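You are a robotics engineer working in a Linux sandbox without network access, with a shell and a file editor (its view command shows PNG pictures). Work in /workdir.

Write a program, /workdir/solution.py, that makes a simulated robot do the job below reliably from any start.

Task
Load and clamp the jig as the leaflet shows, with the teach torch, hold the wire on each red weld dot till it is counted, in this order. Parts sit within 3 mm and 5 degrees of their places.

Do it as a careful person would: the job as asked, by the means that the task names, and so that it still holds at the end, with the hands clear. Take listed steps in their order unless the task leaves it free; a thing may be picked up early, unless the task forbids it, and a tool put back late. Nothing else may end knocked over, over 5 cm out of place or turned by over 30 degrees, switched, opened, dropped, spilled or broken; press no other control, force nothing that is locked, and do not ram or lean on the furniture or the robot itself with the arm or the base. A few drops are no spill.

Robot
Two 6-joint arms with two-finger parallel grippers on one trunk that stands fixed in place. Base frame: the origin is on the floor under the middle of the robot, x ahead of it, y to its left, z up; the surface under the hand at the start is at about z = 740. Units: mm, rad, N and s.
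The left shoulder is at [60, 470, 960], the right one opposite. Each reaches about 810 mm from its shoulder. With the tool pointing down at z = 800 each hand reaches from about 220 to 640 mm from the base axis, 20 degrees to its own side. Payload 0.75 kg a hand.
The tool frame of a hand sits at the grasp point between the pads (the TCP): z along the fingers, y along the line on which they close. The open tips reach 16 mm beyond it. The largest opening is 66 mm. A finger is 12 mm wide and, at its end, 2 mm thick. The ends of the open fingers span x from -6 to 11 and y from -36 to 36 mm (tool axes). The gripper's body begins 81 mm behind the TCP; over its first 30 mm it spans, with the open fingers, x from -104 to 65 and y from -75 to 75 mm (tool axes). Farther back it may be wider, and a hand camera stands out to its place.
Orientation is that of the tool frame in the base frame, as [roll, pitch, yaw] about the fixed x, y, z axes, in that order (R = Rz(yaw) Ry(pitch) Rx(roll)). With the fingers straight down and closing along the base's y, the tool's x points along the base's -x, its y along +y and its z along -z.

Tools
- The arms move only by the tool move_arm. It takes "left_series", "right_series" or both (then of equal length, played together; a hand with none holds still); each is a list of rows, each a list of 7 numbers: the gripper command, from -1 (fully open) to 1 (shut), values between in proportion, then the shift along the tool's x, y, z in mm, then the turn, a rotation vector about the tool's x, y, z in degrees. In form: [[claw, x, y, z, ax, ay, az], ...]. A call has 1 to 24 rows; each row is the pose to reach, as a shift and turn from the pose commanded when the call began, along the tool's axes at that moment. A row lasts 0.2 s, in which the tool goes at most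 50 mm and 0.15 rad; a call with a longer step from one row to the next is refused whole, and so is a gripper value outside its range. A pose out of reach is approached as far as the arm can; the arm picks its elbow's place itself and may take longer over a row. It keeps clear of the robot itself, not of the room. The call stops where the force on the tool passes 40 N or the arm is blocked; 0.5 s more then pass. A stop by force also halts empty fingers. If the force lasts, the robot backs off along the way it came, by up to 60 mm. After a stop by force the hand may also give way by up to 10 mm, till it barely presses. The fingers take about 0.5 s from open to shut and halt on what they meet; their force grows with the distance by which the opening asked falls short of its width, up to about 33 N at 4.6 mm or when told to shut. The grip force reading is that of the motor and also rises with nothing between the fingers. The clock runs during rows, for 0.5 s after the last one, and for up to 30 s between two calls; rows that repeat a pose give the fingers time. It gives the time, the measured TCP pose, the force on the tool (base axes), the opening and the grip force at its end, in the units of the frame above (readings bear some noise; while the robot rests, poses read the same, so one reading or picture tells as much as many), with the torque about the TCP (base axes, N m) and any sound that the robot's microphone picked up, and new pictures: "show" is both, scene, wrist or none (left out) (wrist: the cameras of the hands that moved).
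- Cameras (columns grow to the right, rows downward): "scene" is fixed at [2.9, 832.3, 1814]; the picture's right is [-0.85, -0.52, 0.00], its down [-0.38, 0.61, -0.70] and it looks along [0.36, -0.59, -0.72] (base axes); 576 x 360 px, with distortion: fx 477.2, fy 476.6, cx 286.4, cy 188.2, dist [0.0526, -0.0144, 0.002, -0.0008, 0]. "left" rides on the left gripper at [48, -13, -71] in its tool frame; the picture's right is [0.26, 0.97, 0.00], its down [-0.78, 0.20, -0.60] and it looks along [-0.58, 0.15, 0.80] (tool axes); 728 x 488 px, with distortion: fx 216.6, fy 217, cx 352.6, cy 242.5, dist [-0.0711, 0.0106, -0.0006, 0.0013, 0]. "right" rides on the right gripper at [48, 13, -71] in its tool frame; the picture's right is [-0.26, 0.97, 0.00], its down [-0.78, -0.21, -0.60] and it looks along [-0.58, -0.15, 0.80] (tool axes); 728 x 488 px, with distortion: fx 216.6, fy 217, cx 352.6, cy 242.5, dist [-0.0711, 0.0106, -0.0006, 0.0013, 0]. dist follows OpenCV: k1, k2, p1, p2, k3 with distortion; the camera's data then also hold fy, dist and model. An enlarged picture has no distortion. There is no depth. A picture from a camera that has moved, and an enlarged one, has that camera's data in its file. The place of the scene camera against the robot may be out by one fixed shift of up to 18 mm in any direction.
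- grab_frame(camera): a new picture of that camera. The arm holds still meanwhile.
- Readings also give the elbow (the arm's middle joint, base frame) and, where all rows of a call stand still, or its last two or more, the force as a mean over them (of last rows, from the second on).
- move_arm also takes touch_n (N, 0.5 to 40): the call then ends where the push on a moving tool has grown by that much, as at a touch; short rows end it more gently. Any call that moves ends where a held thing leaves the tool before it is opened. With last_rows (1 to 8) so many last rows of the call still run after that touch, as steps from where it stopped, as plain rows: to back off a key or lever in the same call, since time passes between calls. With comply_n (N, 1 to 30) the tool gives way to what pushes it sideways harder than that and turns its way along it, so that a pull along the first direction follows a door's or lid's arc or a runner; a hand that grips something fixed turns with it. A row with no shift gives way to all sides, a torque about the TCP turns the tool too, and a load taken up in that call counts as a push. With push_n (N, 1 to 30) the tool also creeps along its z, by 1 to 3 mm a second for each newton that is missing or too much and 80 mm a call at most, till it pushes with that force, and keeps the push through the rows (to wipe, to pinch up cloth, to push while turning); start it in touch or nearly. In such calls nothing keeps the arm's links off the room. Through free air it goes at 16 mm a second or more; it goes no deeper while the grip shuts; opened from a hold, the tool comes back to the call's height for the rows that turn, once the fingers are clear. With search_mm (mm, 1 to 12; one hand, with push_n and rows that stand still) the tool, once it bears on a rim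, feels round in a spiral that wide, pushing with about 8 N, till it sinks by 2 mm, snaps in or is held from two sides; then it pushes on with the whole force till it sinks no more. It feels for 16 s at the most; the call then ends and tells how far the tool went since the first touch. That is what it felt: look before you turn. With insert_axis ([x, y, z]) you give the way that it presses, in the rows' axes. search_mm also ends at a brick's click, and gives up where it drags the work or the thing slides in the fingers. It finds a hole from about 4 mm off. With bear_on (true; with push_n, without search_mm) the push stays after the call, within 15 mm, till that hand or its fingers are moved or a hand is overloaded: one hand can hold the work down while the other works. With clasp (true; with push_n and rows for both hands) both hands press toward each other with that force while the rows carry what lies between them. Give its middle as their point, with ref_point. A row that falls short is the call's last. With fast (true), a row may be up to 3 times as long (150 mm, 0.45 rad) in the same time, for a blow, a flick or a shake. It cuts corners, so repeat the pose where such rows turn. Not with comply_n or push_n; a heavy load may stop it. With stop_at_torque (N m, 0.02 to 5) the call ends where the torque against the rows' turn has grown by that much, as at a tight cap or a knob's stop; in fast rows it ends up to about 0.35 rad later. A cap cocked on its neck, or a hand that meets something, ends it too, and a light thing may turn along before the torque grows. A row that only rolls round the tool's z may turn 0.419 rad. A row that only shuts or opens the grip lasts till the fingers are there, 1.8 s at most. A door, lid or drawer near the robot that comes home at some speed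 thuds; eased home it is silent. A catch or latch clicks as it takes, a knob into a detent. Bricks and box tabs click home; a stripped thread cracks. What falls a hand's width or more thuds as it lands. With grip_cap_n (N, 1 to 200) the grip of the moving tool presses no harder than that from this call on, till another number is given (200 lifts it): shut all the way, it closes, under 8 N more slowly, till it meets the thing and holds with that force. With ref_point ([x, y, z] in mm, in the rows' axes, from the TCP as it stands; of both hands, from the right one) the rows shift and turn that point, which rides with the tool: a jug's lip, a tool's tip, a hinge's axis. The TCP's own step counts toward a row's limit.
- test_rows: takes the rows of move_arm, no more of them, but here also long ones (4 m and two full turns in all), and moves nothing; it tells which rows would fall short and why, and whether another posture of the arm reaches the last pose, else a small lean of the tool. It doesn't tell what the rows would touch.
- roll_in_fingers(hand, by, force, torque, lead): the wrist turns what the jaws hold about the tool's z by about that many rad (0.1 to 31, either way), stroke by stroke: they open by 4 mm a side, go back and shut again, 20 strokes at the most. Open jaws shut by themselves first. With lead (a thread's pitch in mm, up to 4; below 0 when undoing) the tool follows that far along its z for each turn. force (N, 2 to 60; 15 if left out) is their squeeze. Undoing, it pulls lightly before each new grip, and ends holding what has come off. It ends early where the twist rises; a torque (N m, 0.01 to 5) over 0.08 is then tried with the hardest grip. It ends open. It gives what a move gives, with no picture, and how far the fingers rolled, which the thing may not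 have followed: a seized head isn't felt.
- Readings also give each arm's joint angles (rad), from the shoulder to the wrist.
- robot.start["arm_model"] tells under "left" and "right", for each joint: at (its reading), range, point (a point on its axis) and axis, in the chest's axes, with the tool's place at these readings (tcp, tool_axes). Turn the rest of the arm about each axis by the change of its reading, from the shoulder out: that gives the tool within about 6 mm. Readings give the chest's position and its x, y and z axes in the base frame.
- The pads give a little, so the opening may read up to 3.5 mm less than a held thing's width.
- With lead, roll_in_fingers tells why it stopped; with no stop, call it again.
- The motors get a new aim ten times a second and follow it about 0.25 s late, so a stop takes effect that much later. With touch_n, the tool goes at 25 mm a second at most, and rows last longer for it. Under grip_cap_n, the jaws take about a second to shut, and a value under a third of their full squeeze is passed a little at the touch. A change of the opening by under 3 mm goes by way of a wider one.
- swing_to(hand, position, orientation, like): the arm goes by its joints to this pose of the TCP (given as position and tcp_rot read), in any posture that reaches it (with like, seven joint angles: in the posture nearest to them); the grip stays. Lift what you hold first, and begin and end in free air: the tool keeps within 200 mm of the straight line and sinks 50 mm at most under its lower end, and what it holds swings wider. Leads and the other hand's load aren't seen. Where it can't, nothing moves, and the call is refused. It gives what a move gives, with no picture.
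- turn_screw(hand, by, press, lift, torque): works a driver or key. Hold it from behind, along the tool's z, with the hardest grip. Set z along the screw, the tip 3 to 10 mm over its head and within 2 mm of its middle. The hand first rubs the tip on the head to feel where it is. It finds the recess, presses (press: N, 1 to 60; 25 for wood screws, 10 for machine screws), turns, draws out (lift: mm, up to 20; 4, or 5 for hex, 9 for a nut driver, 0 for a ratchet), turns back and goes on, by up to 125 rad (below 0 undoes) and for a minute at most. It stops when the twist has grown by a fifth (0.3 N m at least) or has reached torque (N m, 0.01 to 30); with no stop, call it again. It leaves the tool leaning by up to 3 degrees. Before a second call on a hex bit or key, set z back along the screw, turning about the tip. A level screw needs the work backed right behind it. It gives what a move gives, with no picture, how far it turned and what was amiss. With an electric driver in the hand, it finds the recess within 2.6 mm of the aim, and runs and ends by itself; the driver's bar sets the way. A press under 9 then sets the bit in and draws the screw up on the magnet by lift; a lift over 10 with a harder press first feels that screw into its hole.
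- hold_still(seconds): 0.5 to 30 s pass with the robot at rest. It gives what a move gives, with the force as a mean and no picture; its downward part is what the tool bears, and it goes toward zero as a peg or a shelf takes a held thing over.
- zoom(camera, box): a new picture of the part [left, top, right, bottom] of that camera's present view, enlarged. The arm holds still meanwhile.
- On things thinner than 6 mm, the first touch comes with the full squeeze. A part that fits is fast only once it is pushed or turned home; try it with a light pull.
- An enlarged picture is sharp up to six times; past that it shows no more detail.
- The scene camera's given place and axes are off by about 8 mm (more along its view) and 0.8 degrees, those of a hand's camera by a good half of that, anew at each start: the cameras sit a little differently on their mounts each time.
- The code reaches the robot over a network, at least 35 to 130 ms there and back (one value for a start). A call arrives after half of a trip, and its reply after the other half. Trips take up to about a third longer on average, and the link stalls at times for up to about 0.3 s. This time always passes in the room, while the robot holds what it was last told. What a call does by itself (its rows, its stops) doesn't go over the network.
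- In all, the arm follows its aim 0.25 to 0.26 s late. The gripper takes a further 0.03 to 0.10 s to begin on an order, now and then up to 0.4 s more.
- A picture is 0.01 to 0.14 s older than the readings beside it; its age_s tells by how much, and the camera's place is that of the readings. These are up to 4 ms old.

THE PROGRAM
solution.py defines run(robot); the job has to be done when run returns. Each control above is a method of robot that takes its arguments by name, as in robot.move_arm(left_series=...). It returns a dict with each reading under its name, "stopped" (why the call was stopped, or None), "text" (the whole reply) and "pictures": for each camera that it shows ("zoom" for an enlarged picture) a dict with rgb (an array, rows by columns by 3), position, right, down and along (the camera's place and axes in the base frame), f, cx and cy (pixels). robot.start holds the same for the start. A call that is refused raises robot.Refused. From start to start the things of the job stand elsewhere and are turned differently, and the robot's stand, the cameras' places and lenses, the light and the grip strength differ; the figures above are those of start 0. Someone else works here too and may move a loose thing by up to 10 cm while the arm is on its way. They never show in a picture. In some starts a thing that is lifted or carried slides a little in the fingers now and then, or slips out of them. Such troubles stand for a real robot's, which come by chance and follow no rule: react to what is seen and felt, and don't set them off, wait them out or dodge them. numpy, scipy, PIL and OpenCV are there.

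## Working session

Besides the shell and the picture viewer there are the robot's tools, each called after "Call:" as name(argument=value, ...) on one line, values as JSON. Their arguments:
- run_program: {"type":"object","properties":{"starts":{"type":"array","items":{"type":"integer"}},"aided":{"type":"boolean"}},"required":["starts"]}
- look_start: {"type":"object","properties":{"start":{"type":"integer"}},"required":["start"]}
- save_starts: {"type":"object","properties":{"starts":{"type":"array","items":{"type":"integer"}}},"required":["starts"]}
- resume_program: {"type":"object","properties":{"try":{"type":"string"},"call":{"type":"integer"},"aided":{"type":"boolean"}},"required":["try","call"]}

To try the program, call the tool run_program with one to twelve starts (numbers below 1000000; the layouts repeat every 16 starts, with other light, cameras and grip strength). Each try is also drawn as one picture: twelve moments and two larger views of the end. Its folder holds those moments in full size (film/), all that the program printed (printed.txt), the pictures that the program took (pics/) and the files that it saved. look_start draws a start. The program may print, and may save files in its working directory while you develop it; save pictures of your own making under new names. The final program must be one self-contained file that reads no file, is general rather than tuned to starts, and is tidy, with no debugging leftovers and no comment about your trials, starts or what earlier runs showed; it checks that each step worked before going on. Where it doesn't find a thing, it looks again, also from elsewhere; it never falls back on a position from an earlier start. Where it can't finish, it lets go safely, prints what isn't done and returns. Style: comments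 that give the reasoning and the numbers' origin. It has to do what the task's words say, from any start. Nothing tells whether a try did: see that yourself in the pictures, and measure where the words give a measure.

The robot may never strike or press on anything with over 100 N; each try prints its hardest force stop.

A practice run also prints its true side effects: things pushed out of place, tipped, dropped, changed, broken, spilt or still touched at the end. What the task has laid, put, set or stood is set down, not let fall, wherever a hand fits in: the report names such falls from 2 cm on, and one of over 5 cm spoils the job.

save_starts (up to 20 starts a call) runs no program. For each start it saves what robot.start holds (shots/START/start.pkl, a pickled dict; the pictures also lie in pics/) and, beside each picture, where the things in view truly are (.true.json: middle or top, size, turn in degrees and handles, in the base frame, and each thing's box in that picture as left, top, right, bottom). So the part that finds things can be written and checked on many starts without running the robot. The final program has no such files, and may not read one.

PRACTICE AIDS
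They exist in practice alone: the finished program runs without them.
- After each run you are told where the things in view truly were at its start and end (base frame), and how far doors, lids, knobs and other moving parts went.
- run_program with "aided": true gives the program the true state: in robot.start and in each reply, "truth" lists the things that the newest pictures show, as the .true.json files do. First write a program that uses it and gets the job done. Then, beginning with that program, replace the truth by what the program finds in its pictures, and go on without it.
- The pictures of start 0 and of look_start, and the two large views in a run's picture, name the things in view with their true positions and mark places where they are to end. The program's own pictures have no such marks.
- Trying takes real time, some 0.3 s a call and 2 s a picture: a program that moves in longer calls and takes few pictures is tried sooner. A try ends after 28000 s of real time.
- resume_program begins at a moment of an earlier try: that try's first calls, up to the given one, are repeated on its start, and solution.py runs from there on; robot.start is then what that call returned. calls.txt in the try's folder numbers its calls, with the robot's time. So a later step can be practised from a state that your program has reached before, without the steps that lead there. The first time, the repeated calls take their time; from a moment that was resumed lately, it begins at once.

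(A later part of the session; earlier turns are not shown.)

```bash
cd /workdir && cat src/p5_arm.py src/p6_plan.py
```

```text
# ------------------------------------------------------------------ an arm

class Trouble(Exception):
    """A step that did not work, and what was seen or felt."""


# The links as robot.start['arm_model'] gives them: waist, shoulder, elbow, roll, pitch, roll.
SHOULDERS = {'left': shift(60, 470, 960), 'right': shift(60, -470, 960)}
LINKS = [(shift(), 'z'), (shift(), 'y'), (shift(59.55, 0, 300), 'y'),
         (shift(z=200), 'z'), (shift(z=100), 'y'), (shift(z=199.7), 'z')]
# Rough masses (kg) and their places on links 1 to 5: only the shape of the sag matters.
MASSES = [(0.8, (20, 0, 200)), (0.32, (0, 0, 105)), (0.41, (0, 0, 51)), (0.12, (0, 0, 50)),
          (0.6, (-15, 0, -105))]
# Within the joints' ranges. The shoulder gets no farther than 66.5 degrees, near a straight elbow
# friction reads as a crash, and near a straight wrist the two rolls spin.
LOWEST = np.array([-120, -60, 33, -150, 8, -171.0])
HIGHEST = np.array([120, 66.5, 150, 150, 122, 171.0])
# How far each joint rests from its command after moving backward (first row) and forward.
FRICTION = np.array([[0.12, 2.4, 0.6, 0.1, 0.1, 0.0], [-0.1, 0.25, 0.1, -0.1, -0.1, -0.2]])
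# What may be wrong in the readings, as standard deviations: the shoulder's pose, the joints' zeros,
# their sag per N m, their gain per radian, the tool's pose, and a rest that holds only nearby.
ERRORS = np.array([[15, 15, 6, 0.4, 0.4, 0.1], [1, 1.2, 1.2, 2, 1.5, 3.5], [0.01, 0.2, 0.3, 1, 0.8, 2],
                   [0.2, 0.8, 0.4, 0.3, 0.3, 0.1], [1, 1, 1, 0.3, 0.3, 0.3],
                   [0.5, 0.5, 0.5, 0.12, 0.12, 0.1]])


def link_poses(q):
    turns = [link @ turn(axis, q[..., k]) for k, (link, axis) in enumerate(LINKS)]
    return list(itertools.accumulate(turns, np.matmul))


def joint_angles(T):
    """The inverse of link_poses, elbow up. Out of reach, the arm points toward the pose."""
    wrist = T[..., :3, 3] - 199.7 * T[..., :3, 2]
    upper, crank = np.hypot(59.55, 300), np.degrees(np.arctan2(59.55, 300))
    bend = np.arccos(np.clip((length(wrist) ** 2 - upper ** 2 - 300 ** 2) / (600 * upper), -1,
                             np.cos(np.radians(LOWEST[2] - 7 - crank))))
    waist, elbow = heading(wrist), np.degrees(bend) + crank
    shoulder = tilt(unit(wrist)) - crank - np.degrees(np.arctan2(np.sin(bend), upper / 300 + np.cos(bend)))
    rest = turn('y', -shoulder - elbow) @ turn('z', -waist) @ T
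    return np.stack([waist, shoulder, elbow, heading(rest[..., 2]), tilt(rest[..., 2]),
                     heading(rest[..., 2, :2] * (-1, 1))], -1)


def within_range(q):
    return ((q >= LOWEST) & (q <= HIGHEST)).all(-1)


def subdivide(corners, pace=1.0):
    """Joint angles, one set a row, along straight legs: about 30 mm or 7 degrees a row."""
    path = []
    for a, b in zip(corners, corners[1:]):
        n = int(np.max(abs(b - a) / (3.5, 3, 4, 7, 6, 7)) / pace) + 1
        path += [a + (b - a) * k / n for k in range(1, n + 1)]
    return path


class Arm:
    """One arm, moved by its joints in the jig's frame and calibrated by a Kalman filter."""

    def __init__(self, robot, name):
        self.robot, self.name = robot, name
        self.shoulder = SHOULDERS[name]  # in the jig's frame, once the jig is found
        self.errors, self.spread = np.zeros(ERRORS.size), sigmas(*ERRORS.ravel())
        self.held, self.grip = None, None  # the thing in the hand, and the tool's pose in its frame
        self.read(robot.start)
        self.opening = self.gap
        self.aim, self.goal = self.q, self.q  # the command, and where it was to bring the joints
        self.lag = FRICTION.copy()
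        self.mount = self.find_mount(View(robot.start['pictures'][name]))

    def take_command(self):
        """Rows count from the commanded pose, which no reading gives: so command a known one."""
        self.read(self.robot.swing_to(hand=self.name, position=self.reply[self.name + '_position'],
                                      orientation=self.reply[self.name + '_tcp_rot'],
                                      like=self.reply[self.name + '_joint angles']))

    def read(self, reply):
        self.reply, self.gap = reply, reply[self.name + '_opening']
        self.reading = shift(*reply[self.name + '_position'])
        self.reading[:3, :3] = Rotation.from_euler('xyz', reply[self.name + '_tcp_rot']).as_matrix()
        # The pose reads finer than the joints do.
        self.q = joint_angles(inverse(SHOULDERS[self.name]) @ self.reading)

    def find_mount(self, view):
        """The camera's pose on the tool, from where the fingers show in its picture."""
        view.pose = inverse(self.reading) @ view.pose
        fingers = finger_pair(FINGER_END, self.gap)
        outline = outline_of(fingers)
        fit = match(view, outline[outline[:, 0, 2] > -20], fingers, [], view.pose,
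                    sigmas(3.5, 3.5, 5, 0.5, 0.5, 0.5))
        return view.pose @ inverse(to_pose(fit.step))

    def joint_errors(self, q, errors):
        _, zero, sag, gain, _, _ = errors.reshape(6, 6)
        links, torques, moment, weight = link_poses(q), np.zeros(q.shape), 0, 0
        for k in range(5, 0, -1):
            mass, place = MASSES[k - 1]
            moment, weight = moment + mass * links[k][..., :3, :] @ (*place, 1), weight + mass
            lever = moment - weight * links[k][..., :3, 3]
            axis = links[k][..., :3, 'xyz'.index(LINKS[k][1])]
            torques[..., k] = (np.cross(lever, (0, 0, -0.00981)) * axis).sum(-1)
        return zero + sag * torques + gain * np.radians(q - (0, 25, 75, 0, 60, 0))

    def pose_at(self, q, errors=None):
        errors = self.errors if errors is None else errors
        tool = link_poses(q + self.joint_errors(q, errors))[-1]
        return self.shoulder @ to_pose(errors[:6]) @ tool @ to_pose(errors[24:30] + errors[30:])

    def joints_for(self, pose):
        errors = self.errors
        q = joint_angles(inverse(self.shoulder @ to_pose(errors[:6])) @ pose
                         @ inverse(to_pose(errors[24:30] + errors[30:])))
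        return q - self.joint_errors(q - errors[6:12], errors)

    @property
    def pose(self):
        return self.pose_at(self.q)

    def place_camera(self, view):
        view.pose = self.pose @ self.mount
        view.hand = moved(finger_pair(FINGER, self.gap) + HAND_BODY[:1], self.pose)

    def calibrate(self, view, others):
        """Give a hand picture its true pose, and learn the arm's errors from it."""
        self.place_camera(view)
        hiding = others + (moved(self.held.kind.solids, self.load_pose) if self.held else [])
        expected = inverse(view.pose)

        def linearised(errors):
            steps = np.array([to_step(expected @ self.pose_at(self.q, errors + nudge) @ self.mount)
                              for nudge in np.eye(len(errors) + 1, len(errors)) * 0.01])
            return steps[-1], (steps[:-1] - steps[-1]).T * 100

        _, slope = linearised(self.errors)
        fit = locate_camera(view, hiding, slope @ self.spread @ slope.T + sigmas(1, 1, 1, 0.2, 0.2, 0.2))
        if fit:
            # Neighbouring edge samples err alike, so a picture is trusted to 0.2 mm at best.
            noise = inverse(fit.information + sigmas(*[0.02] * 6)) * 3 + sigmas(0.2, 0.2, 0.2, 0.04, 0.04, 0.04)
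            errors = self.errors
            for _ in range(3):
                step, slope = linearised(errors)
                gain = self.spread @ slope.T @ inverse(slope @ self.spread @ slope.T + noise)
                errors = self.errors + gain @ (fit.step - step + slope @ (errors - self.errors))
            self.errors, self.spread = errors, self.spread - gain @ slope @ self.spread
            self.spread = (self.spread + self.spread.T) / 2
        self.place_camera(view)
        return fit

    def forget_nearby(self, travel):
        """The error that holds only nearby fades over some 25 degrees of joint travel."""
        kept = np.r_[np.ones(30), np.full(6, np.exp(-travel / 25))]
        self.errors = self.errors * kept
        self.spread = self.spread * np.outer(kept, kept) + np.diag((1 - kept ** 2) * ERRORS.ravel() ** 2)

    def send(self, aims, **options):
        """Command these joint angles, a row each. False if the robot stopped short."""
        aims = list(aims)
        while aims:
            start, rows = inverse(link_poses(self.aim)[-1]), []
            while aims and len(rows) < 24:
                step = to_step(inverse(link_poses(self.aim)[-1]) @ link_poses(aims[0])[-1])
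                parts = int(max(length(step[:3]) / 45, length(step[3:]) / 8)) + 1
                self.aim = aims.pop(0) if parts == 1 else self.aim + (aims[0] - self.aim) / parts
                rows.append([1 - self.opening / 33, *to_step(start @ link_poses(self.aim)[-1])])
                if length(rows[-1][4:]) > 120:  # a rotation vector turns over at 180 degrees
                    break
            before = self.q
            self.read(self.robot.move_arm(**{self.name + '_series': np.array(rows).tolist()},
                                          **({} if aims else options)))
            self.forget_nearby(length(self.q - before))
            stopped = self.reply['stopped'] or ''
            if stopped:
                self.aim = self.goal = self.q  # after a stop the command is the measured pose
            if self.held and ('left the tool' in stopped or self.gap < 4):
                thing = self.let_go()
                raise Trouble('the %s slipped out of the fingers' % thing.kind.name)
            if stopped:
                return False
        return True

    def follow(self, path, free=True, **options):
        """Bring the joints along a path, each commanded as far beyond it as friction holds it back."""
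        aims, aim, way, before = [], self.aim, np.full(6, -1), self.q
        for q in path:
            moving = abs(q - self.goal) > 0.04
            way = np.where(moving, q > self.goal, way)
            aim = np.where(moving, q - self.lag[way, range(6)], aim)
            self.goal = np.where(moving, q, self.goal)
            aims.append(np.clip(aim, LOWEST - (3, 3, 7, 3, 4, 3), HIGHEST + (3, 0, 3, 3, 3, 3)))
        if not self.send(aims + aims[-1:], **options):
            return False
        for k in np.flatnonzero((way >= 0) & free & (abs(self.q - before) > 0.7)):
            lag = self.lag[way[k], k] + 0.7 * (self.q[k] - self.goal[k])
            self.lag[way[k], k] = np.clip(lag, FRICTION[way[k], k] - 1.5, FRICTION[way[k], k] + 1.5)
        return True

    def line(self, start, end, pace):
        """Joint angles along a straight move of the tool, `pace` mm a row."""
        step = to_step(inverse(start) @ end)
        n = int(max(length(step[:3]), 3 * length(step[3:])) / pace) + 1
        return list(self.joints_for(np.array([start @ to_pose(step * k / n) for k in range(1, n + 1)])))

    def slide(self, pose, pace=8.0, free=True):
        """Move straight. `free` says that nothing is in touch, so that any lag is the joints' own."""
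        self.goal = self.q
        return self.follow(self.line(self.pose, pose, pace), free)

    def miss(self, pose, points=(FINGER_TIPS,)):
        """How far these points of the tool are from where a pose has them, in plan and upward."""
        misses = carry(self.pose, points) - carry(pose, points)
        return length(misses[:, :2]).max(), max(misses[:, 2], key=abs)

    def reach(self, pose, tolerance, points=(FINGER_TIPS,)):
        """Move straight to a pose, and nudge the joints till these points of the tool lie right.

        The joints stick and slip by a millimetre or two, so it is a matter of trying again.
        """
        self.slide(pose)
        for tries in range(9):
            aside, above = self.miss(pose, points)
            if max(aside, abs(above) / 2) < tolerance * (1 + tries / 8):
                return
            target, self.goal = self.joints_for(pose), self.q
            off = abs(target - self.q) > np.array([0.05, 0.15, 0.15, 0.2, 0.15, 0.25]) * tolerance
            self.follow(subdivide([self.q, np.where(off, target, self.q)], 0.3))
        if max(self.miss(pose, points)) > 3 + tolerance:
            raise Trouble('the %s hand does not get to where it is sent' % self.name)

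    def open(self, opening):
        """Set the fingers and wait till they are there, or have halted on something."""
        self.opening = float(np.clip(opening, 0, 66))
        for _ in range(3):
            before = self.gap
            self.send([self.aim] * 3)
            if abs(self.gap - self.opening) < 1.5 or abs(self.gap - before) < 0.5:
                return

    @property
    def load_pose(self):
        return self.pose @ inverse(self.grip)

    def let_go(self):
        """Take the held thing to be no longer in the hand."""
        thing, self.held = self.held, None
        thing.put(levelled(thing.kind, self.load_pose))
        return thing


# ------------------------------------------------------------------ planning

def hold(along, height, lean, deep=0.0):
    """The tool's pose, leaning about the closing line, its tips `deep` beyond (along, 0, height)."""
    return shift(along, 0, height) @ turn('y', 180 + lean) @ shift(z=deep) @ shift(*-FINGER_TIPS)


def holds_of(kind):
    """The ways to hold a kind of part: the tool's poses in its frame, its widths there, their costs."""
    leans = np.array([0, 10, 20, 28, 35, 42, 48, 55])
    if kind in BARS:
        offsets = range(-75, 76, 15) if kind is RAIL else (-25, -10, 0, 10, 25)
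        roll, along, lean = combinations((0, 90, 180, 270), offsets, np.union1d(leans, -leans))
        return turn('x', roll) @ hold(along, -3, lean), np.full(len(lean), 25), (along / 25) ** 2
    # By the head from any side; by the stem where a fallen peg's head is hemmed in.
    head, stem = kind.solids
    ways = [(max(7.5, head.high[2] / 2), lean, 2 * head.high[0], 0) for lean in (*leans, 65, 80, 95, 110)]
    ways += [(head.high[2] - 3.5, lean, 2 * head.high[0], 3) for lean in leans[3:]]  # for more reach
    ways += [(height, lean, 2 * stem.high[0], 2) for height in (-13, stem.low[2] + 7) for lean in (80, 95, 110, 130)]
    height, lean, width, cost = np.r_[ways, np.array(ways[1:]) * (1, -1, 1, 1)].T
    return hold(0, height, lean, 3.5), width, cost


def strain(q):
    """What a posture costs: nothing in mid-range, much near the limits, where moves get rough."""
    margins = np.minimum(q - LOWEST, HIGHEST - q)
    cost = 7 * (np.maximum(1 - margins / (20, 8, 25, 30, 28, 15), 0) ** 2).sum(-1)
    return np.where((margins > (1, 1, 1, 3, 2, 3)).all(-1), cost, np.inf)


def reach_cost(arm, tools, lift=60):
    """What it costs an arm to grip or let go at these poses, and to lift straight up from them.

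    The fingers have to close about level, and the less they lean the better.
    """
    lean = tilt(-tools[..., :3, 2])
    costs = np.where((abs(tools[..., 2, 1]) < 0.6) & (lean < 58),
                     (lean / 42) ** 2 + 10 * tools[..., 2, 1] ** 2, np.inf)
    fit = np.isfinite(costs)
    low, high = arm.joints_for(tools[fit]), arm.joints_for(shift(z=lift) @ tools[fit])
    costs[fit] += np.maximum(strain(low), strain(high)) + (abs(high - low).max(-1) / 25) ** 4
    return costs


def hand_gap(pose, opening, obstacles):
    """The hand's room at a pose. Its body is modelled more roughly than its fingers."""
    return clearance(moved(finger_pair(FINGER, opening), pose), obstacles,
                     clearance(moved(HAND_BODY, pose), obstacles) - 3)


def crowding(pose, opening, obstacles):
    """What the things around cost the hand, which comes and goes straight from above."""
    gap = hand_gap(pose, opening, obstacles)
    return 12 / (gap + 1.5) - 12 / 18.5 if gap > 0.5 else np.inf


def free_spots(kind, rests, obstacles):
    """Poses in which a part can be left on the bench, and a cost for each one's lack of room."""
    obstacles = [solid for solid in obstacles if solid is not BENCH_TOP]
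    spots, gaps = [], []
    for rest in rests:
        upright_peg = kind in PEGS and rest is kind.rests[0]
        x, y, yaw = combinations(np.arange(-195, 200, 30), np.arange(-300, 460, 30),
                                 [0] if upright_peg else np.arange(0, 180 if rest is kind.rests[0] else 360, 30))
        corners = carry(rest, kind.corners)
        column = box(*zip(corners.min(0)[:2], corners.max(0)[:2]), (2, 140), spacing=12)
        spots += list(shift(x, y, TABLE) @ turn('z', yaw) @ rest)
        gaps += [clearance([there], obstacles, min(25, there.low[0] - BENCH_TOP.low[0]))
                 for there in map(column.moved, shift(x, y, TABLE) @ turn('z', yaw))]
    spots, gaps = np.array(spots), np.array(gaps)
    return spots[gaps > 9], 30 / gaps[gaps > 9]


class Move:
    """One carry: the arm, its grip on the part, and the part's poses before and after."""

    def __init__(self, part, arm, grip, width, source, target, in_jig, cost):
        self.part, self.arm, self.grip, self.width = part, arm, grip, width
        self.source, self.target, self.in_jig, self.cost = source, target, in_jig, cost


def plan_move(arms, part, slots, obstacles):
    """The next carry on a part's way to the first of these slots, or None if there is no way.

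    With no slots, the way ends upright anywhere on the bench. A bar that no hand reaches squarely
    is gripped as if it lay rolled a little, for so it will once the fingers have shut.
    """
    sunk, plans = max(0, TABLE - min(solid.low[2] for solid in part.solids)), []
    for roll in (0, 10, -10, 18, -18, 26, -26) if part.kind in BARS else [0]:
        pose = shift(z=sunk + abs(roll) / 8) @ part.pose @ turn('x', roll)
        plans += plans_from(pose, arms, part, slots, obstacles)
        if any(reach_cost(plan.arm, plan.source @ plan.grip[None]) < 7 or plan.arm.held for plan in plans):
            break
    return min(plans, key=lambda plan: plan.cost, default=None)


def plans_from(pose, arms, part, slots, obstacles):
    """The first carries of the best ways with one carry, two, and so on till one way is cheap.

    A way may lead over free spots or the other slots, where the part changes hands or grips. Costs
    are first those of reach alone; those of crowding, which take long to find, are added for the
    best way until that has them all.
    """
    kind = part.kind
    holds, widths, awkward = holds_of(kind)
    holder = [a for a, arm in enumerate(arms) if arm.held is part]
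    for a in holder:
        holds, widths, awkward = np.r_[[arms[a].grip], holds], np.r_[arms[a].gap + 1, widths], np.r_[0, awkward]
    # A peg is let go just over its seat, so that the fingertips stay off the frame.
    poses = np.array([pose] + [shift(z=3 * (kind in PEGS)) @ slot for slot in slots])

    def reach_costs(poses):
        return np.array([[reach_cost(arm, pose @ kind.spins @ holds[:, None]) + awkward[:, None] / 2
                          for arm in arms] for pose in poses], np.float32)

    def cheapest(carries, tolls, goals):
        least = costs.min(-1)
        while True:
            to_go, choices = np.where(goals, tolls, np.inf), []
            for _ in range(carries):
                onward = least + to_go[:, None, None]
                totals = (least + onward.min(0)).reshape(len(poses), -1)
                choices.insert(0, (totals, onward.argmin(0)))
                to_go = totals.min(1) + tolls
            if np.isinf(totals[0].min()):
                return None
            at, grasps = 0, []
            for options, ends in choices:
                way = np.unravel_index(options[at].argmin(), ends.shape)
                grasps += [(end, *way, costs[end][way].argmin()) for end in (at, ends[way])]
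                at = ends[way]
            if known.issuperset(grasps):
                (_, a, h, s), (at, _, _, t) = grasps[:2]
                return Move(part, arms[a], holds[h], widths[h], pose @ kind.spins[s],
                            poses[at] @ kind.spins[t], at <= len(slots), totals[0].min())
            at, a, h, s = grasp = min(set(grasps) - known)
            opening = widths[h] + (5 if 0 < at <= len(slots) else 8)
            costs[grasp] += crowding(poses[at] @ kind.spins[s] @ holds[h], opening, obstacles)
            least[at, a, h] = costs[at, a, h].min()
            known.add(grasp)

    costs, known, plans = reach_costs(poses), set(), []
    for a in holder:
        costs[0], costs[0, a, 0, 0], known = np.inf, 0, {(0, a, 0, 0)}
    tolls = np.r_[np.inf, np.where(np.arange(len(slots)), 7, 0)]
    if slots:
        plans.append(cheapest(1, tolls, np.arange(len(poses)) == 1))
    # A fallen peg may be laid down another way round; a rolled bar is righted by standing it on end.
    fallen = (pose @ kind.spins)[:, 2, 2].max() < 0.85
    rests = kind.rests[:1] + ((kind.rests[1:2] if kind in PEGS else kind.rests[4:5]) if fallen else [])
    for carries in (2, 3, 4) if slots else (1, 2, 3):
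        if np.isinf(costs[0]).all() or any(plan and plan.cost < 12 * carries - 17 for plan in plans):
            break
        if len(poses) == 1 + len(slots):
            spots, cramped = free_spots(kind, rests, obstacles)
            poses, costs = np.r_[poses, spots], np.r_[costs, reach_costs(spots)]
            tolls = np.r_[tolls, 5 + cramped + length(spots[:, :3, 3] - part.place) / 400]  # 5 a carry
        away = (length(poses[:, :3, 3] - part.place) > 60) & (poses[:, 2, 2] > 0.9)
        plans.append(cheapest(carries, tolls, np.arange(len(poses)) == 1 if slots else away))
    return list(filter(None, plans))
```

```bash
cd /workdir && cat src/p7_cell.py src/p8_load.py
```

```text
# ------------------------------------------------------------------ the robot at the bench

PARKED = {'left': np.array([-80.0, -15, 115, 0, 80, 0]), 'right': np.array([80.0, -15, 115, 0, 80, 0])}
FOREARM = box((-30, 30), (-35, 35), (-200, 100), spacing=25)  # in the frame of the forearm's roll


class Cell:
    """The two arms, and what is known of the things on the bench."""

    def __init__(self, robot):
        self.robot = robot
        self.arms = [Arm(robot, name) for name in SHOULDERS]
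        self.levers = [Thing(LEVER, lever_pose(quadrant, LEVER_OPEN)) for quadrant in QUADRANTS]
        self.torch = Thing(TORCH, TORCH_AT_REST)
        self.leaflet = Thing(LEAFLET, shift(245, 205, TABLE))  # give or take 60 mm, till it is seen
        self.parts = []
        self.scene = View(robot.start['pictures']['scene'])

    def loose(self, *but):
        but += tuple(arm.held for arm in self.arms)
        return [solid for thing in [*self.levers, self.torch, self.leaflet, *self.parts] if thing not in but
                for solid in thing.solids]

    def obstacles(self, *but):
        return FIXED + self.loose(*but)

    def enlarge(self, camera, view, points):
        """A new picture, from where `view` was taken, that these points fill, or with 0.25 mm a pixel."""
        pixels = view.project(points)
        finest = 0.25 * view.focal[0] / carry(inverse(view.pose), points)[:, 2].mean()
        scale = np.clip(max(finest, *np.ptp(pixels, axis=0) / view.size), 1 / 6, 0.9)
        half = view.size * scale / 2
        middle = np.clip((pixels.min(0) + pixels.max(0)) / 2, half, view.size - half)
        reply = self.robot.zoom(camera=camera, box=np.r_[middle - half, middle + half].astype(int).tolist())
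        close = View(reply['pictures']['zoom'])
        close.pose, close.hand = view.pose, view.hand
        return close

    def find_jig(self):
        """Draw the arms out of the scene camera's way, and put everything into the jig's frame."""
        for arm in self.arms:
            arm.take_command()
            arm.follow(subdivide([arm.q, np.r_[arm.q[0], PARKED[arm.name][1:]], PARKED[arm.name]]))
        for _ in range(3):
            self.scene = View(self.robot.grab_frame(camera='scene')['pictures']['scene'])
            given = self.scene.pose
            for jig in jig_guesses(self.scene):
                self.scene.pose = inverse(jig) @ given
                close = self.enlarge('scene', self.scene, box((-170, 170), (-260, 200), (TABLE, 800)).points)
                if locate_camera(close, self.loose(), sigmas(10, 10, 12, 0.8, 0.8, 0.8)):
                    self.scene.pose = close.pose
                    for arm in self.arms:
                        arm.shoulder = inverse(jig) @ arm.shoulder
                    self.leaflet.put(measure(self.scene, LEAFLET, self.leaflet.pose, [], self.leaflet.pose,
                                             sigmas(20, 30, 2, 0.3, 0.5, 4)).pose)
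                    return
        raise Trouble('the scene camera does not show the jig')

    def route(self, arm, goal):
        """The lowest way over the bench that leaves 18 mm of room, else the roomiest."""
        obstacles = self.obstacles()
        body = hand_solids(arm.opening) + (moved(arm.held.kind.solids, inverse(arm.grip)) if arm.held else [])

        def room(path):
            path = np.array(path)
            return min(clearance(moved(body, pose) + [FOREARM.moved(arm.shoulder @ forearm)], obstacles)
                       for pose, forearm in zip(arm.pose_at(path), link_poses(path)[3]))

        def climb(q, height):
            pose = arm.pose_at(q)
            rise = max(0, height - min(solid.low[2] for solid in moved(body, pose)))
            inward = unit(arm.shoulder[:2, 3] - pose[:2, 3])
            tops = [np.clip(arm.joints_for(shift(*way * rise, rise) @ pose), LOWEST, HIGHEST)
                    for way in (inward * 0.15, -pose[:2, 2], inward)]
            return max(tops, key=lambda top: min(8, room(subdivide([q, top]))))

        routes = []
        for height in (825, 865, 900, 960, 1040):  # over pins, clamps, the torch and the leaflet
            tops = [climb(arm.q, height), climb(goal, height)]
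            routes.append((room(subdivide(tops, 0.7)), -height, [*tops, goal]))
            if routes[-1][0] >= 18:
                break
        gap, _, corners = max(routes)
        if gap < 3:
            raise Trouble('there is no free way for the %s arm' % arm.name)
        return corners

    def travel(self, arm, goal):
        """Go to these joint angles. Only one arm is over the bench at a time."""
        if goal is not PARKED[arm.name]:
            self.park(*[other for other in self.arms if other is not arm])
        goal = np.clip(goal, LOWEST, HIGHEST)
        # In a stretched arm friction alone can read as 40 N and stop the call: go on more slowly.
        for pace in (1, 0.5, 0.3, 0.3):
            if arm.follow(subdivide([arm.q] + self.route(arm, goal), pace)):
                return
        raise Trouble('the %s arm is stopped on its way: %s' % (arm.name, arm.reply['stopped']))

    def park(self, *arms):
        for arm in arms:
            if abs(arm.q - PARKED[arm.name]).max() > 6:
                self.travel(arm, PARKED[arm.name])

    def look(self, arm):
        arm.send([arm.aim], show='wrist')
        view = View(arm.reply['pictures'][arm.name])
        arm.calibrate(view, self.loose())
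        return view

    def look_at(self, arm, spot, distance=300, side=(0, 0)):
        """Look at a spot from above, or from as far to one side (mm per mm of height) as the arm can."""
        azimuth, lean, roll = combinations(range(0, 360, 20), range(0, 61, 12), range(0, 360, 30))
        sights = shift(*spot) @ turn('z', azimuth) @ turn('y', 180 + lean) @ turn('z', roll) @ shift(z=-distance)
        # The middle of the camera's free view, over the fingertips, is 20 degrees off the tool's z.
        tools = sights @ turn('y', 20) @ shift(*-arm.mount[:3, 3])
        joints = arm.joints_for(tools)
        costs = strain(joints) + 6 * length(sights[:, :3, 2] + unit(np.r_[side, 1])) + length(joints - arm.q) / 200
        arm.opening = arm.opening if arm.held else 66
        for i in np.argsort(costs)[:np.isfinite(costs).sum()]:
            if hand_gap(tools[i], 66, self.obstacles()) > 15:
                self.travel(arm, joints[i])
                break
        return self.look(arm)

    def nearest_arm(self, place):
        return min(self.arms, key=lambda arm: length(arm.shoulder[:2, 3] - place[:2]))

    def close_up(self, arm, view, kind, pose):
        return self.enlarge(arm.name, view, carry(pose, kind.corners + 15 * np.sign(kind.corners)))

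    def missing(self, kind):
        return sum(slot[0] is kind for slot in SLOTS) > sum(part.kind is kind for part in self.parts)

    def spot_parts(self, arm, view):
        """Add the missing parts that a picture suggests and an enlarged one bears out."""
        closes = []
        for group in ([RAIL], [PLAIN, MARKED], [PIN], [BUSH]):
            find = bar_suspects if group[0] in BARS else peg_suspects
            for ends in find(view, group[0], self.loose()) if any(map(self.missing, group)) else []:
                kinds = list(filter(self.missing, group))
                if not kinds or not unexplained(view, ends.mean(0)[None], [s for p in self.parts for s in p.solids]):
                    continue
                around = np.concatenate([circle(8) * 40 + end for end in ends])
                closes = [close for close in closes if close.frames(around).all()] + closes
                if not (closes and closes[0].frames(around).all()):
                    closes.insert(0, self.enlarge(arm.name, view, around))
                part = identify(closes[0], kinds, ends, self.obstacles())
                self.parts += [part] if part else []

    def survey(self, near=None):
        """Look over the bench, first near a given place, till all the parts are known."""
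        spots = [(0, 0), (0, 330), (0, -330), (160, -160), (-150, -150), (0, -480), (150, 200), (-150, 200), (0, 520)]
        if near is not None:
            spots = sorted([near[:2], *spots], key=lambda spot: length(near[:2] - spot))
        sides = [(0, 0), (-0.6, 0.3), (0.2, -0.6), (0.2, 0.6)]
        for (i, spot), (j, side) in sorted(itertools.product(enumerate(spots), enumerate(sides)),
                                           key=lambda way: way[0][0] + way[1][0] * (6 if near is None else 1.5)):
            if not any(map(self.missing, BARS + PEGS)):
                return
            arm = self.nearest_arm(spot)
            self.spot_parts(arm, self.look_at(arm, (*spot, PLATE), 300 if j == 0 else 230, side))
        lost = [kind.name for kind in BARS + PEGS if self.missing(kind)]
        if lost:
            raise Trouble('no picture shows a %s' % ' or a '.join(lost))


# ------------------------------------------------------------------ loading the jig

# How far over its seat a part's lowest point is level with what it has to get into.
ENTRY = {RAIL: 14, MARKED: 25, PLAIN: 25, PIN: 37, BUSH: 24}


def examine(cell, arm, part):
    """Look at a part closely. Gives its pose, or forgets it if it is not about where it was."""
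    view = cell.look(arm)
    close = cell.close_up(arm, view, part.kind, part.pose)
    fit = best_fit(close, part.kind, [part.pose], cell.obstacles(part))
    cell.parts = [other for other in cell.parts
                  if (fit.share > SURE if other is part else other.done or not is_gone(view, other, cell.obstacles(other)))]
    cell.spot_parts(arm, view)
    if part not in cell.parts:
        raise Trouble('the %s is not where it was' % part.kind.name)
    part.put(levelled(part.kind, fit.pose))
    return fit.pose


def check_grip(cell, arm):
    """Look at the held thing. It can slide along the pads and swing between them, but little else."""
    kind, view = arm.held.kind, cell.look(arm)
    close, pads = cell.close_up(arm, view, kind, arm.load_pose), arm.pose @ shift(*FINGER_TIPS)
    fits = []
    for swing in sorted(range(-90, 91, 6), key=abs):
        pose = pads @ turn('y', swing) @ inverse(pads) @ arm.load_pose
        fits.append(measure(close, kind, pose, cell.obstacles(), pads, sigmas(2.5, 0.5, 3, 2, 2.5, 1)))
        if fits[-1].share > SURE:
            break
    fit = max(fits, key=lambda fit: fit.evidence)
    if fit.share > 0.55:
        arm.grip = inverse(fit.pose) @ arm.pose
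    arm.held.put(arm.load_pose)


def roomy_opening(pose, width, obstacles):
    """The opening that leaves the fingers as much room inside as outside, up to 9 mm a side."""
    return max(width + np.arange(5, 19), key=lambda opening: min(
        (opening - width) / 2, clearance(moved(finger_pair(FINGER, opening), pose), obstacles) + 1))


def grasp(arm, pose, width, obstacles, over=25):
    """Come down round a thing from `over` mm above, and shut the fingers on it."""
    arm.open(roomy_opening(pose, width, obstacles))
    arm.reach(shift(z=over) @ pose, 1.5)
    arm.reach(pose, 1.0)
    arm.open(0)
    # The pads give by up to 3.5 mm, and a thing held askew is wider.
    if not width - 4 < arm.gap < width * 1.35:
        raise Trouble('the fingers shut to %.0f mm instead of %.0f' % (arm.gap, width))


def rise(arm, height):
    """Straight up; the shoulder's friction swallows some of a first try."""
    top = shift(z=height) @ arm.pose
    for _ in range(3):
        arm.slide(top)
        if arm.miss(top)[1] > -5:
            return


def way_out(part, tool, width, obstacles):
    """The shortest drag after which a part can go straight up: it may lie under a clamp's handle."""
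    around = [solid for solid in obstacles if solid is not BENCH_TOP]
    lying = clearance(moved(part.solids, shift(z=3)), around, 2)
    for reach, way in itertools.product((0, 8, 16, 24, 32, 45, 60, 90), circle(8)):
        drag = shift(*way * reach)
        if (all(clearance(moved(part.solids, shift(*way * reach * k / 4 + (0, 0, 3))), around) >= lying - 0.5 for k in range(1, 5))
                and all(clearance(moved(part.solids, shift(z=z) @ drag), around) > (3 if reach else -1) for z in (12, 30, 50))
                and (not reach or hand_gap(drag @ tool, width, around) > 2)):
            return drag
    return shift()


def pick(cell, move):
    """Take a part up. False if it is seen so far from where it was that the plan has to be redone."""
    arm, part, planned = move.arm, move.part, move.part.pose
    arm.opening = 66
    cell.travel(arm, arm.joints_for(hover_over(move.source @ move.grip, cell.obstacles())))
    seen = examine(cell, arm, part)
    if distance_between(part.kind, seen, planned) > 7:
        return False
    tool = seen @ inverse(planned) @ move.source @ move.grip
    grasp(arm, tool, move.width, cell.obstacles(part))
    grip = move.grip @ inverse(tool) @ arm.pose
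    arm.held, arm.grip = part, grip @ shift(y=inverse(grip)[1, 3])  # the fingers centre it
    drag = way_out(part, tool, move.width, cell.obstacles())
    if drag[:2, 3].any():
        arm.reach(shift(z=1) @ drag @ tool, 3)
    rise(arm, 45)
    return True


def hover_over(tool, obstacles):
    """A pose over a grasp from which to look, at which the wide open hand is free."""
    return next(shift(z=z) @ tool for z in range(45, 300, 10) if hand_gap(shift(z=z) @ tool, 66, obstacles) > 8)


def enter(arm, move, side):
    """Bring a part's lowest points a centimetre into its slot."""
    kind = move.part.kind
    ends = [kind.low * (x, 0, 1) for x in ((-1, 1) if kind in BARS else [0])]
    ends, level = carry(inverse(arm.grip), ends), shift(z=ENTRY[kind] - 3 * (kind in PEGS)) @ move.target
    if kind in (MARKED, PLAIN):
        # A tube has 1 mm of play between the rails, less than the arm can aim. So one end goes in
        # first, well short of its rail, and is pushed against it; then the other end fits.
        edge = shift(side * kind.high[0], move.target[1, 3], FRAME)
        above, *steps = [edge @ shift(side * x, 0, z) @ turn('y', side * pitch) @ inverse(edge) @ level
                         for x, z, pitch in ((-4, 4, 7), (-4, -6, 7), (3, -6, 7), (3, -11, 0))]
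    else:
        above, *steps = shift(z=[4, -10]) @ level
    arm.reach(above @ arm.grip, 0.8, ends)
    for step in steps:
        arm.slide(step @ arm.grip, 2.5, free=False)


def put(cell, move, side):
    """Set the held part down and let go. False, with it still in hand, if it does not get there."""
    arm, part, kind = move.arm, move.part, move.part.kind
    entry = ENTRY[kind] * move.in_jig
    cell.travel(arm, arm.joints_for(shift(z=entry + 30) @ move.target @ arm.grip))
    for _ in range(3):
        arm.slide(shift(z=entry + 15) @ move.target @ arm.grip)
        believed = arm.load_pose
        check_grip(cell, arm)
        tool = move.target @ arm.grip
        if np.isinf(reach_cost(arm, tool[None])) or hand_gap(shift(z=3) @ tool, move.width + 3, cell.obstacles()) < -1:
            return False
        if distance_between(kind, believed, arm.load_pose) < 5:
            break
    if move.in_jig:
        enter(arm, move, side)
        check_grip(cell, arm)
        height = part.place[2] - move.target[2, 3]
        if height > entry - 5 - 3 * (kind in PEGS) or distance_between(kind, part.pose, shift(z=height) @ move.target) > 4:
            rise(arm, entry + 15 - height)
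            return False
    else:
        arm.reach(shift(z=5) @ tool, 1.5)
    tool = move.target @ arm.grip
    arm.slide(shift(z=-2.5) @ tool, 4, free=False)
    arm.let_go()
    arm.open(roomy_opening(tool, move.width, cell.obstacles(part)))
    part.put(shift(z=-3 * (move.in_jig and kind in PEGS)) @ move.target)
    rise(arm, 45)
    return True


def advance(cell, part, slots):
    """Make the next carry of a part toward the first of these slots, or to a free spot if none."""
    move = plan_move(cell.arms, part, slots, cell.obstacles(part))
    if not move:
        raise Trouble('no hand can get at the %s' % part.kind.name)
    if not (move.arm.held or pick(cell, move)):
        return
    for tries, side in enumerate((1, -1, 1, -1, 1)):
        if put(cell, move, side):
            if move.in_jig:
                examine(cell, move.arm, part)
            return
        # After three tries a new grip is the better hope, so the part goes back on the bench.
        move = plan_move(cell.arms, part, slots if tries < 2 else [], cell.obstacles())
        if not move:
            break
    raise Trouble('the %s cannot be set down' % part.kind.name)


def in_the_way(part):
    """Whether a part is where the frame is to lie, or the fingers that lay it."""
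    return clearance(part.solids, [box((-70, 70), (-130, 130), (PLATE, 850), spacing=10)]) < 14


def recover(cell):
    """After a trouble: set down what is still held, open the hand and lift it clear."""
    for arm in cell.arms:
        if arm.held:
            lowered = next(shift(z=-z) for z in range(0, 400, 2) if clearance(
                moved(arm.held.kind.solids, shift(z=-z) @ arm.load_pose)
                + moved(hand_solids(arm.gap), shift(z=-z) @ arm.pose), cell.obstacles()) < 1)
            arm.slide(lowered @ arm.pose, 4, free=False)
            arm.let_go()
        if hand_gap(arm.pose, arm.gap, cell.obstacles()) < 10:
            arm.open(max(arm.opening, arm.gap + 8 * (arm.opening == 0)))
            rise(arm, 50)


def fill(cell, kind, slot, spare):
    """Get a part of this kind into a slot. Each round does one carry, as the pictures call for."""
    near, trouble = None, 'it does not come to sit right'
    for _ in range(20):
        cell.survey(near)
        loose = sorted((part for part in cell.parts if not part.done), key=lambda part: length(part.place - slot[:3, 3]))
        part = next(part for part in loose if part.kind is kind)
        if distance_between(kind, part.pose, slot) < 2.8:  # the task allows 3 mm
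            part.done = True
            part.put(slot)
            return
        blockers = [other for other in loose if other.kind is not kind and in_the_way(other)]
        part, slots = (blockers[0], []) if blockers else (part, [slot, *spare])
        try:
            advance(cell, part, slots)
        except Trouble as error:
            trouble, near = error, part.place
            print('Trying again: %s.' % error)
            recover(cell)
            cell.parts = [other for other in cell.parts if other is not part]
    raise Trouble('a %s is not loaded: %s' % (kind.name, trouble))


def load_jig(cell):
    for k, (kind, slot) in enumerate(SLOTS):
        # The near rail's slot is a good place for the far rail to change hands.
        fill(cell, kind, slot, [pose for other, pose in SLOTS[k + 1:] if other is kind is RAIL])
```

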